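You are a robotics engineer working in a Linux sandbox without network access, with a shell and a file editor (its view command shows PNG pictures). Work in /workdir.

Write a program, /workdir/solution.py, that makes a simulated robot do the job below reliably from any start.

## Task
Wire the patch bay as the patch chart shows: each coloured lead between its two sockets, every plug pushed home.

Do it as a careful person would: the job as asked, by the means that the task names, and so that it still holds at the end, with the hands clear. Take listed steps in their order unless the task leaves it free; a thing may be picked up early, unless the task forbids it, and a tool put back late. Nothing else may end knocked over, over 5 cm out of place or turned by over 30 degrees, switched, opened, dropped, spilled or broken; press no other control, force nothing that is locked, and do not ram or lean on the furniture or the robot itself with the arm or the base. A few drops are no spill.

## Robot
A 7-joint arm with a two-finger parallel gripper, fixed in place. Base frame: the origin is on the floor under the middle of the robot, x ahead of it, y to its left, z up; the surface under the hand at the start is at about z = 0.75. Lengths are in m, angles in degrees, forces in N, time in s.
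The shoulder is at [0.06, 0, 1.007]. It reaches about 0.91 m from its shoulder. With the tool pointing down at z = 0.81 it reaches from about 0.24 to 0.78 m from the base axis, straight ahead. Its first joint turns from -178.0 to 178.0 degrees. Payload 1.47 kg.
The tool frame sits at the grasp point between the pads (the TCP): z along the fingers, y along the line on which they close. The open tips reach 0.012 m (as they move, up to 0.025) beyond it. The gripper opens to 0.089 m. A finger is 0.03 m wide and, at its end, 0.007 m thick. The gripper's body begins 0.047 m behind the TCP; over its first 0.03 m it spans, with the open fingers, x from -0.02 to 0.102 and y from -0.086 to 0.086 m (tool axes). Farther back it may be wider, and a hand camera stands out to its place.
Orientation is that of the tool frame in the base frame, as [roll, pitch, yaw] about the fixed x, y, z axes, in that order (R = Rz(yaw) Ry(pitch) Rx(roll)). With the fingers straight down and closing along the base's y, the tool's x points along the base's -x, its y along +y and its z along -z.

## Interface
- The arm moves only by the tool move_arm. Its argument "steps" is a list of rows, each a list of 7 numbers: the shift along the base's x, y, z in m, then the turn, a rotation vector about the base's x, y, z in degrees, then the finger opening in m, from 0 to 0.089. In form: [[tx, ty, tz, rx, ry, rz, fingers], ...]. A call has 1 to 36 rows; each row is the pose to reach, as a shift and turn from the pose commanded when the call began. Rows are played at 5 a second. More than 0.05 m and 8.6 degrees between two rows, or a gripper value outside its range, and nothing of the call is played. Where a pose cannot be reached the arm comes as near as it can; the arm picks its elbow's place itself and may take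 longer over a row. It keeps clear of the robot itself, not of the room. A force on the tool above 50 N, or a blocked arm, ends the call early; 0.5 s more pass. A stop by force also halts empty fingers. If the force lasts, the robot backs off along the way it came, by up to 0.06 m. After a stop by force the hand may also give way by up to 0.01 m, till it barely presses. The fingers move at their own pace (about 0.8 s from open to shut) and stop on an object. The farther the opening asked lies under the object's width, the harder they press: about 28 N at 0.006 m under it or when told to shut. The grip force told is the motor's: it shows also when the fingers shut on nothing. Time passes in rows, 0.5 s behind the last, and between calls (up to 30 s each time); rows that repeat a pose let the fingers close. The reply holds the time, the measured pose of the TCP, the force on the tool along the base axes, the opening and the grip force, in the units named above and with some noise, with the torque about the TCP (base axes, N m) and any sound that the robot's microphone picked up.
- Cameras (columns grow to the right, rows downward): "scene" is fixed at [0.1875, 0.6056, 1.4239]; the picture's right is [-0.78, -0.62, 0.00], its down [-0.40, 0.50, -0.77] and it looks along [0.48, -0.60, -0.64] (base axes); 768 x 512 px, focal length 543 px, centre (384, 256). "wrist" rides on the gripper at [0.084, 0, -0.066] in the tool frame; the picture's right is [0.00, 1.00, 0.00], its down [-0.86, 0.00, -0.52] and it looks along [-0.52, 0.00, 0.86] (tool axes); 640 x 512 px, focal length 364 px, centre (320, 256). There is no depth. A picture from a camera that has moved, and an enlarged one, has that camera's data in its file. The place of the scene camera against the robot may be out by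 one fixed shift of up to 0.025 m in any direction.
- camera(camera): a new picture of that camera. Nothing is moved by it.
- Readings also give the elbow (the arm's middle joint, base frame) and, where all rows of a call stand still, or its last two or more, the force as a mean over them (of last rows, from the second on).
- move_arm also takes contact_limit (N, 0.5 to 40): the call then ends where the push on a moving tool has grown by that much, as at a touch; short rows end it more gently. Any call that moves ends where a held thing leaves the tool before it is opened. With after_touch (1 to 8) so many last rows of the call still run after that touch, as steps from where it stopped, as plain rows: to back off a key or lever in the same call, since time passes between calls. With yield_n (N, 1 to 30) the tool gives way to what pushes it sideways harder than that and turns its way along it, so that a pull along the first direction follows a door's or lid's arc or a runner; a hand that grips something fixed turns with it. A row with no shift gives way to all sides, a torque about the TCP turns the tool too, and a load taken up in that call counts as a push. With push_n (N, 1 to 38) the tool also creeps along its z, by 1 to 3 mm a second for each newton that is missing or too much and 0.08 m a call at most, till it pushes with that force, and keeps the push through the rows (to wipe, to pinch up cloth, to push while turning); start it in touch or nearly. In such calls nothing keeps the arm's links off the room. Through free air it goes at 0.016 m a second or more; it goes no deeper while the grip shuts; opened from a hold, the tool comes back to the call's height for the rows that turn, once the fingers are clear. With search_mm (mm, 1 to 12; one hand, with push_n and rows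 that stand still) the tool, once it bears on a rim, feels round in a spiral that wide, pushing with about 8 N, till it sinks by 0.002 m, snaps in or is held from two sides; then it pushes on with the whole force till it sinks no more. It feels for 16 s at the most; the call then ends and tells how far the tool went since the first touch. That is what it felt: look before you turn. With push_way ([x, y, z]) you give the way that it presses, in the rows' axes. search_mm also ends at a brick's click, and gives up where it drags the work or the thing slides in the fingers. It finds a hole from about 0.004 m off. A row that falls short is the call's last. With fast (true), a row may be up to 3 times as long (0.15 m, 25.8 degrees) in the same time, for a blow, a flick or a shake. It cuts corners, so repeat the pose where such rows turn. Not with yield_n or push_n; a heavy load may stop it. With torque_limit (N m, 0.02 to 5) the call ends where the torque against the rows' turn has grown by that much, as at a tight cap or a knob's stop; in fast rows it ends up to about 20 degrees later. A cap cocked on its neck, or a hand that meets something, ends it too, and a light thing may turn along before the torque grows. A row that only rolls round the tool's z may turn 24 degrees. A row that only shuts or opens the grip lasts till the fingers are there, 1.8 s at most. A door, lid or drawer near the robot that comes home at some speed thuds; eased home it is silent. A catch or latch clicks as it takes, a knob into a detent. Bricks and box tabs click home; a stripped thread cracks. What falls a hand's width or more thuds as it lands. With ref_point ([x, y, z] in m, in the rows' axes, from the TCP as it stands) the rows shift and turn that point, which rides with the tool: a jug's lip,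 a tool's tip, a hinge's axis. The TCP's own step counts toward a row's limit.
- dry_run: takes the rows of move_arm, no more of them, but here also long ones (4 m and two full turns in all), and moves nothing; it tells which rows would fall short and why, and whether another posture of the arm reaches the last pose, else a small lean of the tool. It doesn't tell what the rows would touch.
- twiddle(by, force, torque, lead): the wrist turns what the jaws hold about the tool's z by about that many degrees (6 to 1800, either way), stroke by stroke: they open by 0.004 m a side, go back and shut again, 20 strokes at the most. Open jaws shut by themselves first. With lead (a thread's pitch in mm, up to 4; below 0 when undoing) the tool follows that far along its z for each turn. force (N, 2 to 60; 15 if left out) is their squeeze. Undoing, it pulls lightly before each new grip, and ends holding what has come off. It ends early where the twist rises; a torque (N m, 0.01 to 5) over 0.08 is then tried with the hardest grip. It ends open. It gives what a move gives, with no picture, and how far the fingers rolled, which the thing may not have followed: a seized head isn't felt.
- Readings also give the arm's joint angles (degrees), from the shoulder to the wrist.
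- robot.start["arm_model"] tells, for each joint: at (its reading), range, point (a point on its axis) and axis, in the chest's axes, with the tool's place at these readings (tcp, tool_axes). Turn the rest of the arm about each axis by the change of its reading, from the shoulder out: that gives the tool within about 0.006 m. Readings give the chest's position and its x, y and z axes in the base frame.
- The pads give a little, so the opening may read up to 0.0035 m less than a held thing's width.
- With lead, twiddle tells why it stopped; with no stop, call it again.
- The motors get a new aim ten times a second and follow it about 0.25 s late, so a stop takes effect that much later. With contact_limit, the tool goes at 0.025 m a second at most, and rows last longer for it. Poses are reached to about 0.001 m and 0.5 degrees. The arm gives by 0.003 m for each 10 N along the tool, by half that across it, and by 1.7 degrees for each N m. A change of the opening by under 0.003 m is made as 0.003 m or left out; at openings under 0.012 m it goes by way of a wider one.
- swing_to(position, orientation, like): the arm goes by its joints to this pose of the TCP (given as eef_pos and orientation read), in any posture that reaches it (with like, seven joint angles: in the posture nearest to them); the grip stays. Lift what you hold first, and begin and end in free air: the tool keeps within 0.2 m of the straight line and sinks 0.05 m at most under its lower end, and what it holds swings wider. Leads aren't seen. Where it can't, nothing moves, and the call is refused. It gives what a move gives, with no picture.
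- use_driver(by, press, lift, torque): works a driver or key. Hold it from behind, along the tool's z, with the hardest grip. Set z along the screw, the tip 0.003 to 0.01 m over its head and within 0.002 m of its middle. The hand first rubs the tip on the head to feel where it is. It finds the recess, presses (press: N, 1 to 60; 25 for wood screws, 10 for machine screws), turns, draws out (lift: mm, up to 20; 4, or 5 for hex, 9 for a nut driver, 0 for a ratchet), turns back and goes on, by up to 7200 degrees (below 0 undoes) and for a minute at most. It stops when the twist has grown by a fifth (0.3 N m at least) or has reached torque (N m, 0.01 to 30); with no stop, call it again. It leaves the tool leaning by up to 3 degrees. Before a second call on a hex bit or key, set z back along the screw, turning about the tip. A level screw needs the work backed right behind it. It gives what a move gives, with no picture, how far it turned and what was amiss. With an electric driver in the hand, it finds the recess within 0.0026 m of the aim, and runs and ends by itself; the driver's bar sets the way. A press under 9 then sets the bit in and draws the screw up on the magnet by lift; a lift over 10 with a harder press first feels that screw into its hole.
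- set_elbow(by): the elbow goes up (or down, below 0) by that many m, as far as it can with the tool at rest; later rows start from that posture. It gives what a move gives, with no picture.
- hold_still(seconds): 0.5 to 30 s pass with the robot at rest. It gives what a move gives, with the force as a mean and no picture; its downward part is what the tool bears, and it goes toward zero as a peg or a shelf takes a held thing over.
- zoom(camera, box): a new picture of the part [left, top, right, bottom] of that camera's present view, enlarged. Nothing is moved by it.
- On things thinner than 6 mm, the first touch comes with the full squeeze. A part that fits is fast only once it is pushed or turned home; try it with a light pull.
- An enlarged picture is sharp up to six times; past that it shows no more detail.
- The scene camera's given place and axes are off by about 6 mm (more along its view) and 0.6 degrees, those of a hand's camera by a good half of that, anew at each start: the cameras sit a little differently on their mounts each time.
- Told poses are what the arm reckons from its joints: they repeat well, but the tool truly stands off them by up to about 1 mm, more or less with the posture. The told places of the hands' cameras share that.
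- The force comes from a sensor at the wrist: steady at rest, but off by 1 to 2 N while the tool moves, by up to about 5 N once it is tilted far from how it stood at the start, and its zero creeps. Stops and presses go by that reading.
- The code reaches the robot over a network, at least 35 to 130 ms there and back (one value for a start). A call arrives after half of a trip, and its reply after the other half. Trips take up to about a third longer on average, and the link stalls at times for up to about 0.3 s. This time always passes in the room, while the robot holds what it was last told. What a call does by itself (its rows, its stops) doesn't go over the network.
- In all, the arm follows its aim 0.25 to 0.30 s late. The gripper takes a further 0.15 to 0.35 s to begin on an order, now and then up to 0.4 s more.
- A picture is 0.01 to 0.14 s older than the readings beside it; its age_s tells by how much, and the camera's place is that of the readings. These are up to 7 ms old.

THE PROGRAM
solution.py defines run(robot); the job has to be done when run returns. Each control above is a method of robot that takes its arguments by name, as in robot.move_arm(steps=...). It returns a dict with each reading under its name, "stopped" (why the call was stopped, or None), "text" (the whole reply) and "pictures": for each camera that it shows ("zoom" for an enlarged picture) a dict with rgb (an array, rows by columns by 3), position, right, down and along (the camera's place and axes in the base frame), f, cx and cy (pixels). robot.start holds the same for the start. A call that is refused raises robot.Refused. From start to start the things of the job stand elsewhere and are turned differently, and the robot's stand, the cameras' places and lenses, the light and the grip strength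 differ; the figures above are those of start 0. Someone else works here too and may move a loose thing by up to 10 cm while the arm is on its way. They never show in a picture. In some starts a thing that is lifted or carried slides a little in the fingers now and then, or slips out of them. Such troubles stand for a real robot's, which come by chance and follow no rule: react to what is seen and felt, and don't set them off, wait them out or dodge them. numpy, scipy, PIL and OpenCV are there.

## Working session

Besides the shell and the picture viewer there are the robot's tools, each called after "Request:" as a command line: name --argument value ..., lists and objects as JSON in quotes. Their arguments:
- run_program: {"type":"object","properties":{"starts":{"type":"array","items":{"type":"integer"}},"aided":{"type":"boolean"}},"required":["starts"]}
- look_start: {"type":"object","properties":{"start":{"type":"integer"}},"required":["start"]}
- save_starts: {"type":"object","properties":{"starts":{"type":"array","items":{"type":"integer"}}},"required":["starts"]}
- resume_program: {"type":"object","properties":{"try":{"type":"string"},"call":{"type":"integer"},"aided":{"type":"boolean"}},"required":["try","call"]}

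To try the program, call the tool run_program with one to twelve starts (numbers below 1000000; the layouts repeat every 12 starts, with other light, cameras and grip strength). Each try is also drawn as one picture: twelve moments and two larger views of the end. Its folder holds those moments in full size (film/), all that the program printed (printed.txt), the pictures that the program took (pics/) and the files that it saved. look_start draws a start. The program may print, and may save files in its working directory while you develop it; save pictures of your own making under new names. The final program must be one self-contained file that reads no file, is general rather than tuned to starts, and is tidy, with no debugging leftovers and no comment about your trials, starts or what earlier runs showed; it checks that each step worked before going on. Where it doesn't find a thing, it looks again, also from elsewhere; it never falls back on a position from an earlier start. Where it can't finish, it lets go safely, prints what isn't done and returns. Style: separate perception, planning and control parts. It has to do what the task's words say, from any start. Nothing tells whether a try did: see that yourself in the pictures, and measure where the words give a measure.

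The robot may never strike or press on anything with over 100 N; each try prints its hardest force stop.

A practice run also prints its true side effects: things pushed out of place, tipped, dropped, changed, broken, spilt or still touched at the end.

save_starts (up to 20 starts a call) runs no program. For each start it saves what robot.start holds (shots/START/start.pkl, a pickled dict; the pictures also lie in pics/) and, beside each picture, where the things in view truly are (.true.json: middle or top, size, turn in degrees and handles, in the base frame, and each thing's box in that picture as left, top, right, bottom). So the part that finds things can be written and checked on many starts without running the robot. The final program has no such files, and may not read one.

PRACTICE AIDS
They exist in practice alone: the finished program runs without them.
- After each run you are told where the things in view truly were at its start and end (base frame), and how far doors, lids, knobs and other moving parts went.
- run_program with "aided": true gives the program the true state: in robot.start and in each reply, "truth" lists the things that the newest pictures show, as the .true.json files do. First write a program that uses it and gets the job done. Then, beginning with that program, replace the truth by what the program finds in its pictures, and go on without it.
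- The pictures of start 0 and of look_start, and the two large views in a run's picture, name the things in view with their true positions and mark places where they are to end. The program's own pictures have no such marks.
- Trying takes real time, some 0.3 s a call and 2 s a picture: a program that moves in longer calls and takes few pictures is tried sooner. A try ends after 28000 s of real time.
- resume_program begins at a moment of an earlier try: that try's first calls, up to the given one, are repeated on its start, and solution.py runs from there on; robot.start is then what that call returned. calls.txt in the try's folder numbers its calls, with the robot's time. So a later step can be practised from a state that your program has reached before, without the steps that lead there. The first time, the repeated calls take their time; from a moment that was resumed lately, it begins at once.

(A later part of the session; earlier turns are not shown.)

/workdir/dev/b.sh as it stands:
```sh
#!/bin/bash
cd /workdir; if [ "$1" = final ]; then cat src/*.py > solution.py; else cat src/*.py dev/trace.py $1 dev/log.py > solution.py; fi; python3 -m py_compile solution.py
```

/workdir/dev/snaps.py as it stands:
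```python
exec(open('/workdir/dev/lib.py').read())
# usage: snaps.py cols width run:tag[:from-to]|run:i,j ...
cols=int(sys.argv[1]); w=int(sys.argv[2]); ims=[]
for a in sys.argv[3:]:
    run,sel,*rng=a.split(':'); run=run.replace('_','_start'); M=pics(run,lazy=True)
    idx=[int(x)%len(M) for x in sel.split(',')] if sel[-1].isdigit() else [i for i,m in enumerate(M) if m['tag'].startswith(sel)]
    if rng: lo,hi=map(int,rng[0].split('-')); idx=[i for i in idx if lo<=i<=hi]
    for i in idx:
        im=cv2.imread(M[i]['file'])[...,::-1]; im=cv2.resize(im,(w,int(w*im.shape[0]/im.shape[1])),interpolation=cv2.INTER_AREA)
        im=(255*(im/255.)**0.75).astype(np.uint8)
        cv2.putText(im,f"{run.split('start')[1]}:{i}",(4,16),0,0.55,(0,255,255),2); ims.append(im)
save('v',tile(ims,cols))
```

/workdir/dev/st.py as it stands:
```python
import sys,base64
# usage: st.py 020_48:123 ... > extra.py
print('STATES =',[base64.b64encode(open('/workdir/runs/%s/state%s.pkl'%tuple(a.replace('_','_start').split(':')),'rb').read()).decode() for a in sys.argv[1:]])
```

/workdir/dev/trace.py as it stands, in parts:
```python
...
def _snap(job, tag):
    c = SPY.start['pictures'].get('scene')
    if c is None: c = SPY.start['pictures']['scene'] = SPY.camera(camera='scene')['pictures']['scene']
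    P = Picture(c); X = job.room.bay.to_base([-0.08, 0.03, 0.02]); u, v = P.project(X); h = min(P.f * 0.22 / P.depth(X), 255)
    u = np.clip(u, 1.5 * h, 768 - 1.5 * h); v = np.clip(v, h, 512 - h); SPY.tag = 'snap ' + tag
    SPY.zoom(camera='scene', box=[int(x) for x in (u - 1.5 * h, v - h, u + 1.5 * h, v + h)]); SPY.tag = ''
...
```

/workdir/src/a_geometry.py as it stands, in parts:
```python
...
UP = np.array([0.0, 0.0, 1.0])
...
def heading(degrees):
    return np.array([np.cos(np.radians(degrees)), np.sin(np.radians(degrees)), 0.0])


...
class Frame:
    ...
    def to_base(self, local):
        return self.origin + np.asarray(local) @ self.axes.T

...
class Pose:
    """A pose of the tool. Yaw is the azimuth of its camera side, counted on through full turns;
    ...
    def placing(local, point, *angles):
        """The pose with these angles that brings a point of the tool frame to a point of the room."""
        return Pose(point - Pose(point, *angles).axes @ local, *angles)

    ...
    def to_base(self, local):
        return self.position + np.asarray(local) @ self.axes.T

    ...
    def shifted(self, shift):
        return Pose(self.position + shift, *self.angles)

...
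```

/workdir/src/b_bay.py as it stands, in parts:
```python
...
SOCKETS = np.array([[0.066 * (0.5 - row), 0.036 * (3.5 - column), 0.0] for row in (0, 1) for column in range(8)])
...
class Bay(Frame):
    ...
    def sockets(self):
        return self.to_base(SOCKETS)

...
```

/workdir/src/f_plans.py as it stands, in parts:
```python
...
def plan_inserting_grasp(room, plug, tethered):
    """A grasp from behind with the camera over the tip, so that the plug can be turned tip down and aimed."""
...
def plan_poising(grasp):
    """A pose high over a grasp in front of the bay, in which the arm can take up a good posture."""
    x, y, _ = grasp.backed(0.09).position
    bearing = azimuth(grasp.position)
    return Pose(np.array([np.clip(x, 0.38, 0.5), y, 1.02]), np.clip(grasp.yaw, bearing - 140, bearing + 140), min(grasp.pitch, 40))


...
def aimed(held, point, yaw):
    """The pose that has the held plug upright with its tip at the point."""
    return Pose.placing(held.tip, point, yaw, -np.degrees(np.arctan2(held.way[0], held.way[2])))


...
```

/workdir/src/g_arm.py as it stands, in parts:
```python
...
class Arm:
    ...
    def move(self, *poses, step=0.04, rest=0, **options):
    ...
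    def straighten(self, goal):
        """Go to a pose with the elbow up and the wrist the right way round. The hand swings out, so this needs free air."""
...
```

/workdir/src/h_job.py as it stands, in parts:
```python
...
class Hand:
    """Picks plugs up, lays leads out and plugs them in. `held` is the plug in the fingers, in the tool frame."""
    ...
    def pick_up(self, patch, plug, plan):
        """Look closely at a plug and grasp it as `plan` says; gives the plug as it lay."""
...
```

View /workdir/tmp/v.png

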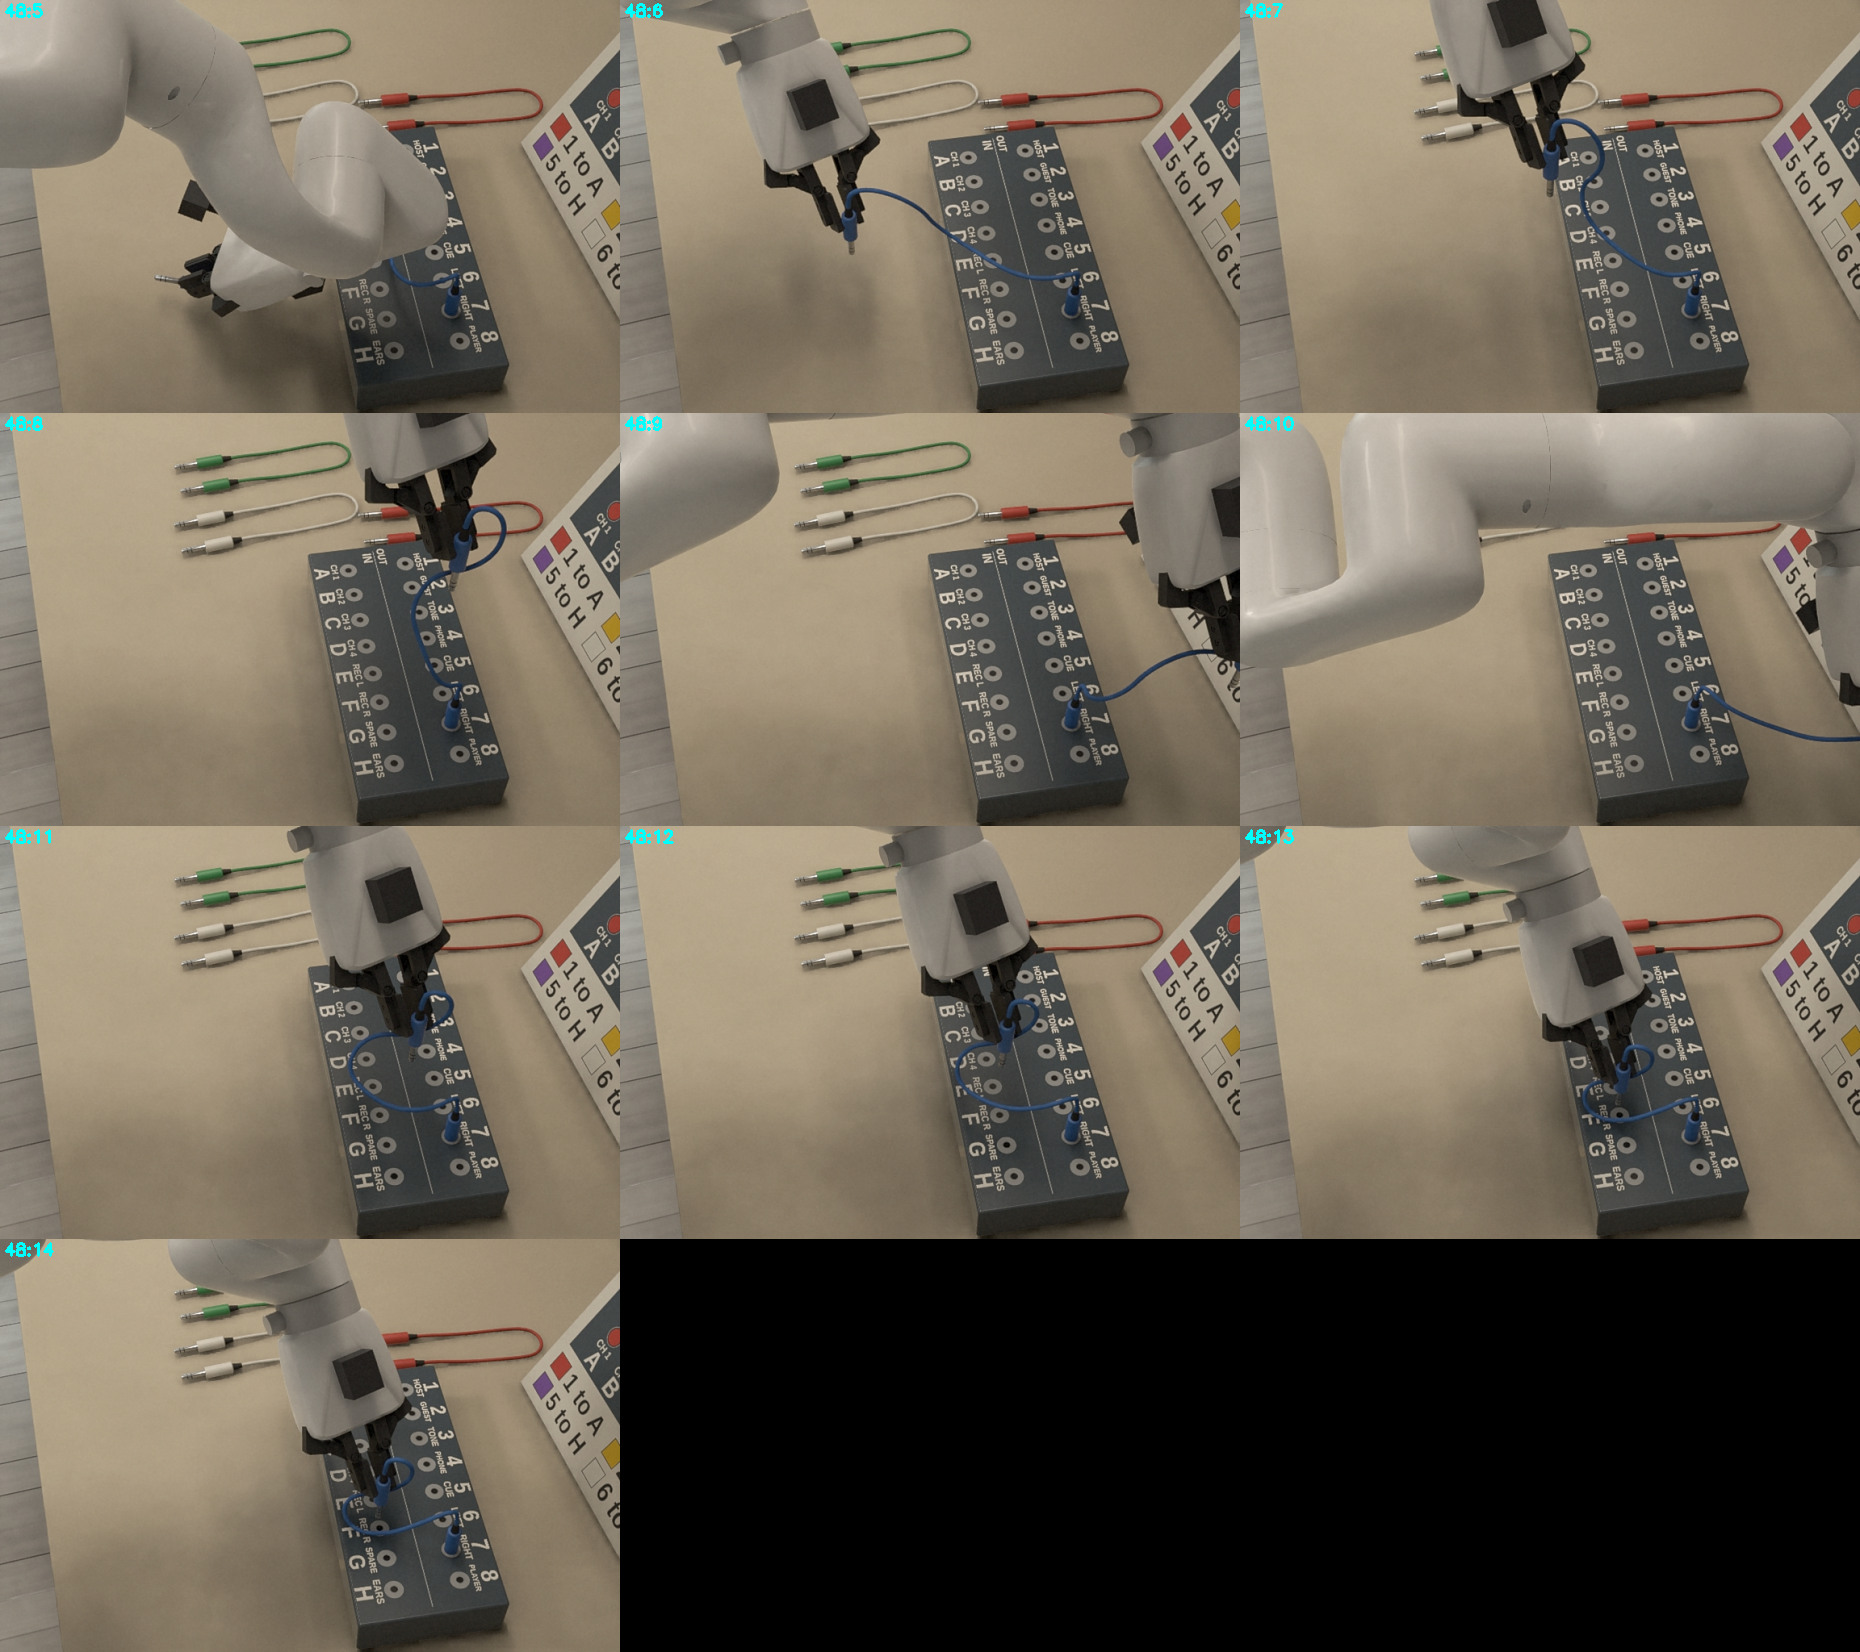

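```bash
cd /workdir && which gcc cc g++ clang tcc; nproc; cat > dev/film.py <<'E'
def tilted(held, point, yaw, droop):
    up = aimed(held, point, yaw)
    return Pose.placing(held.tail, point, yaw, up.pitch + 90 - droop)
def _film_insert(self, patch, socket, plug):
    arm, room, tethered = self.arm, self.room, socket == patch.sockets[1]
    arm.straighten(plan_poising(plan_inserting_grasp(room, plug, tethered)))
    _snap(self, 'w')
    self.pick_up(patch, plug, lambda seen: plan_inserting_grasp(room, seen, tethered))
    bay, held = room.bay, self.held
    anchor, goal = SOCKETS[list(patch.sockets)]
    def go(p, yaw, droop, snap=True):
        arm.move(tilted(held, bay.to_base(p), bay.yaw + yaw, droop), step=0.02, rest=1)
        if snap: _snap(self, 'w')
    arm.move(arm.pose.shifted(0.04 * UP))
    for yaw in (150, 100, 50, 0, -50, 50, 150):
        go(anchor + 0.19 * heading(170) + 0.10 * UP, yaw, 90)
    for yaw in (90,):
        go(anchor + 0.19 * heading(170) + 0.15 * UP, yaw, 30)
        go(goal + 0.1 * heading(yaw + 180) + 0.2 * UP, yaw, 20)
        go(goal + 0.06 * heading(yaw + 180) + 0.11 * UP, yaw, 20)
        go(goal + 0.09 * UP, yaw, 90)
    raise _Enough
Hand.insert = _film_insert
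E
(python3 dev/st.py 020_48:86; cat dev/film.py) > dev/x2.py; dev/b.sh dev/x2.py
```

```text
2
which: no gcc in (/usr/local/sbin:/usr/local/bin:/usr/sbin:/usr/bin:/sbin:/bin)
which: no cc in (/usr/local/sbin:/usr/local/bin:/usr/sbin:/usr/bin:/sbin:/bin)
which: no g++ in (/usr/local/sbin:/usr/local/bin:/usr/sbin:/usr/bin:/sbin:/bin)
which: no clang in (/usr/local/sbin:/usr/local/bin:/usr/sbin:/usr/bin:/sbin:/bin)
which: no tcc in (/usr/local/sbin:/usr/local/bin:/usr/sbin:/usr/bin:/sbin:/bin)
```

Request:
resume_program --try "020_start48" --call 86 --aided true

```text
start 48: the program ran to its end; ended at 288 s after 41 calls; force stops 0; side effects: pb blue lead a is still touched; picture: runs/022_start48/film.png
truly, at the start (base frame, m): green patch lead middle [0.607, 0.322, 0.753]; green plug middle [0.488, 0.347, 0.757], turned -91.0 degrees; green plug middle [0.487, 0.301, 0.757], turned -91.0 degrees; white patch lead middle [0.589, 0.223, 0.753]; white plug middle [0.468, 0.245, 0.757], turned -89.0 degrees; white plug middle [0.469, 0.199, 0.757], turned -89.0 degrees; red patch lead middle [0.81, 0.153, 0.753]; red plug middle [0.695, 0.193, 0.757], turned -98.0 degrees; red plug middle [0.688, 0.148, 0.757], turned -98.0 degrees; blue patch lead middle [0.669, -0.28, 0.753]; blue plug middle [0.549, -0.256, 0.757], turned -90.0 degrees; blue plug middle [0.549, -0.302, 0.757], turned -90.0 degrees; yellow patch lead middle [0.711, -0.361, 0.754]; yellow plug middle [0.592, -0.334, 0.757], turned -92.0 degrees; yellow plug middle [0.591, -0.38, 0.757], turned -92.0 degrees; purple patch lead middle [0.589, -0.38, 0.753]
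truly, at the end (base frame, m): green patch lead middle [0.607, 0.322, 0.753]; green plug middle [0.488, 0.347, 0.757], turned -91.0 degrees; green plug middle [0.487, 0.301, 0.757], turned -91.0 degrees; white patch lead middle [0.589, 0.223, 0.753]; white plug middle [0.468, 0.245, 0.757], turned -89.0 degrees; white plug middle [0.469, 0.199, 0.757], turned -89.0 degrees; red patch lead middle [0.81, 0.153, 0.753]; blue patch lead middle [0.584, -0.131, 0.86]; blue plug middle [0.585, -0.1, 0.858], turned 178.0 degrees; blue plug middle [0.646, -0.147, 0.813], turned 157.0 degrees; yellow patch lead middle [0.711, -0.361, 0.754]; yellow plug middle [0.592, -0.334, 0.757], turned -92.0 degrees; yellow plug middle [0.591, -0.38, 0.757], turned -92.0 degrees; purple patch lead middle [0.589, -0.38, 0.753]; purple plug middle [0.467, -0.376, 0.757], turned -81.0 degrees; purple plug middle [0.474, -0.421, 0.757], turned -81.0 degrees
cut short
1 home 0 setbacks
```

```bash
cd /workdir; python3 dev/snaps.py 3 620 022_48:snap
```

```text
(no output)
```

View /workdir/tmp/v.png

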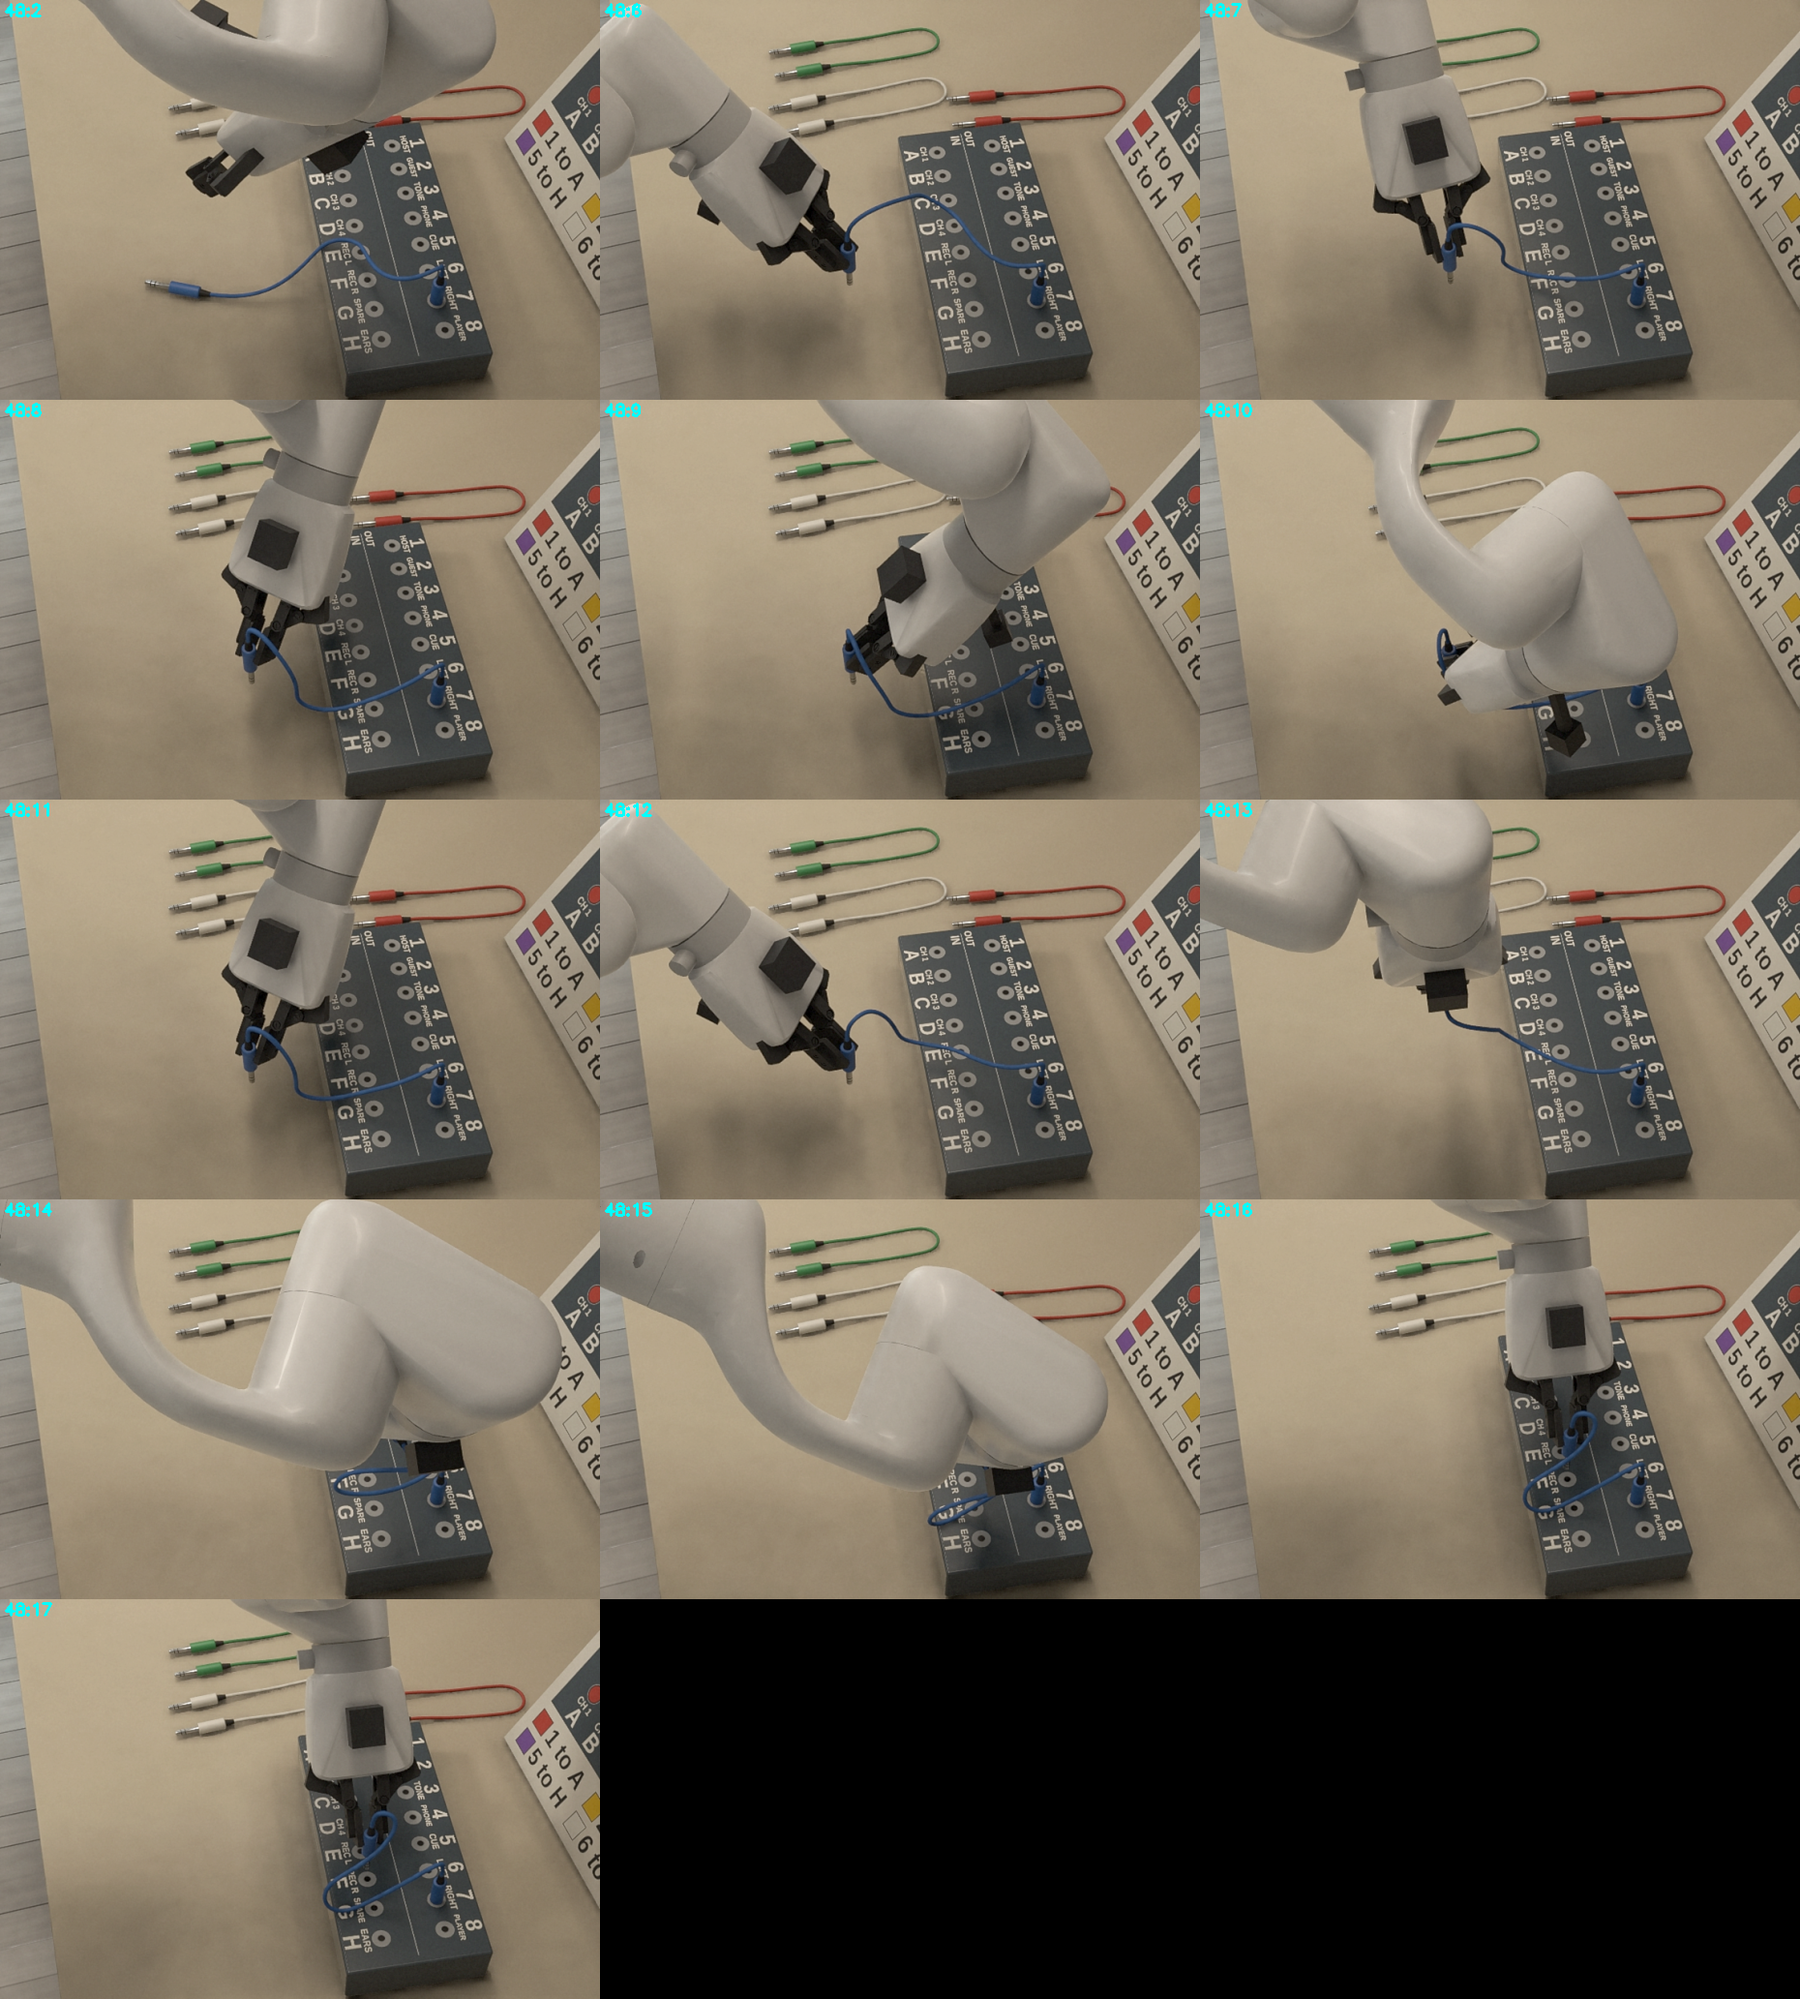

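```bash
cd /workdir && python3 dev/snaps.py 4 470 020_48:snap 020_50:snap 020_57:snap:0-50; cat tmp/k3.py; cat dev/kin.py; grep -n "def plan_first_carry" -A14 runs/019_start47/solution.py
```

```text
exec(open('/workdir/dev/kin.py').read())
class S:
    def __init__(s,q): s.q=np.radians(q); s.pose=HOME; s.err=0; s.go(HOME); s.err=0
    def go(s,*ps):
        for p in densify([s.pose,*ps],0.03,6):
            for _ in range(3):
                x,R,J,_=fk(s.q); e=np.r_[p.position-x,Rotation.from_matrix(p.axes@R.T).as_rotvec()]
                for _ in range(2):
                    d=J.T@np.linalg.solve(J@J.T+4e-4*np.eye(6),e); J=J*~(((s.q<=RNG[:,0])&(d<0))|((s.q>=RNG[:,1])&(d>0)))
                s.q=np.clip(s.q+d,*RNG.T)
            s.err=max(s.err,norm(e[:3])+0.1*norm(e[3:]))
        s.pose=ps[-1]
    def elbow(s):
        for _ in range(60):
            x,R,J,P=fk(s.q); n=np.linalg.svd(J)[2][-1]; g=(fk(s.q+0.01*n)[3][3,2]-P[3,2])/0.01
            q=s.q+0.08*np.sign(g)*n
            if (q<RNG[:,0]).any() or (q>RNG[:,1]).any() or fk(q)[3][3,2]<P[3,2]: break
            s.q=q; s.go(s.pose)
    def place(s,pose,sw):
        az=azimuth(pose.position); q0=np.radians([az-sw,20,sw,110,0,80,np.clip(az-pose.yaw,-170,170)])
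        def f(q):
            x,R,J,P=fk(q); return np.r_[(pose.position-x)*100,Rotation.from_matrix(pose.axes@R.T).as_rotvec()*30,(swivel(q)-sw)/60]
        s.q=least_squares(f,q0,bounds=RNG.T).x; s.pose=pose
rng=np.random.default_rng(int(sys.argv[1])); ELB=int(sys.argv[2])
PS=[Patch((a,b),(0,0,0)) if 0 else type('P',(),dict(sockets=(a,b)))() for a,b in [(6,13),(5,12),(4,15),(3,9),(1,10),(0,8)]]
bad=[0,0]
for n in range(30):
    room=Room(Bay(np.array([rng.uniform(.54,.66),rng.uniform(-.17,.06),.805]),turn(UP,rng.uniform(-13,13))),Frame(np.array([0.85,0,.75]),np.eye(3))); p=PS[n%6]
    for ep in (0,1):
        s=S(np.array([20,-37,-15,136,-13,60,10.5])*([1]*7 if rng.random()<.6 else [-1,1,-1,1,-1,1,-1]))
        if ep==0:
            l=plan_lane(room,p); m=l[0].middle; pl=lying(max(m[0]-rng.choice([0,0,.05,.1]),.31),m[1]+rng.uniform(-.06,.03),rng.uniform(-130,-85)); c=(l[0].middle+l[1].middle)/2
        else:
            az=rng.uniform(135,178); m=room.bay.sockets[p.sockets[0]]+0.28*heading(az); pl=lying(m[0],m[1],az+rng.uniform(-25,20)); c=pl.middle
        g=plan_inserting_grasp(room,pl,ep==1)
        if g is None: print('nograsp',ep); continue
        hi=g.backed(.09).raised_to(1.02); s.place(hi,ELB+rng.uniform(-15,15)); qh=np.degrees(s.q).round(); s.go(g.backed(.09))
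        s.go(g); q0=np.degrees(s.q).round(); held=pl.inside(g); yaw=plan_lean(room,p.sockets[ep],held)
        way=plan_second_carry(room,p,g,held,yaw) if ep else plan_first_carry(room,p.sockets[0],g,held,yaw)
        for w in way:
            s.go(w)
        s.go(way[-1].shifted(-0.04*UP)); q1=np.degrees(s.q).round()
        if n<0: print('   ex',ep,round(azimuth(hi.position)),round(yaw),qh,q0,q1)
        if s.err>0.006 or (abs(q1[4])>100 and q1[5]<-10): bad[ep]+=1; print(ep,p.sockets,room.bay.origin[:2].round(2),pl.middle[:2].round(2),round(g.yaw),round(yaw),round(s.err,3),qh,q0,q1)
print(bad)
exec(open('/workdir/dev/lib.py').read())
import re
AM=load(sorted(glob.glob('/workdir/shots/*/start.pkl'))[0])['arm_model']
AT=np.radians(AM['at']); PT=np.array(AM['point']); AX=unit(np.array(AM['axis'])); RNG=np.radians(AM['range']); CH=np.array([0,0,1.007])
def rod(a,t):
    K=np.array([[0,-a[2],a[1]],[a[2],0,-a[0]],[-a[1],a[0],0]]); return np.eye(3)+np.sin(t)*K+(1-np.cos(t))*K@K
def fk(q):
    R=np.eye(3); t=np.zeros(3); P=[];A=[]
    for k in range(7):
        P.append(R@PT[k]+t); A.append(R@AX[k]); r=rod(AX[k],q[k]-AT[k]); t=t+R@(PT[k]-r@PT[k]); R=R@r
    p=R@np.array(AM['tcp'])+t; P=np.array(P);A=np.array(A)
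    return p+CH,R@np.array(AM['tool_axes']).T,np.vstack([np.cross(A,p-P).T,A.T]),P+CH
def calls(run):
    out=[]
    for l in open(f'/workdir/runs/{run}/moves.txt'):
        m=re.match(r'([\d.]+) (-?\d+) (\w+) (\{.*?\}) (\[.*?\]) (\[.*?\]) (\[.*?\]) ([\d.-]+) (\[.*?\])(.*)',l)
        if m: out.append(dict(t=float(m[1]),pic=int(m[2]),name=m[3],opt=eval(m[4]),eef_pos=eval(m[5]),orientation=eval(m[6]),f=eval(m[7]),g=float(m[8]),q=np.radians(eval(m[9])),txt=m[10]))
    return out
def swivel(q):
    P=fk(q)[3]; s,e,w=P[0],P[3],P[4]; u=unit(w-s); up=unit(UP-u*u[2]); v=e-s
    return np.degrees(np.arctan2(v@np.cross(up,u),v@up))
```

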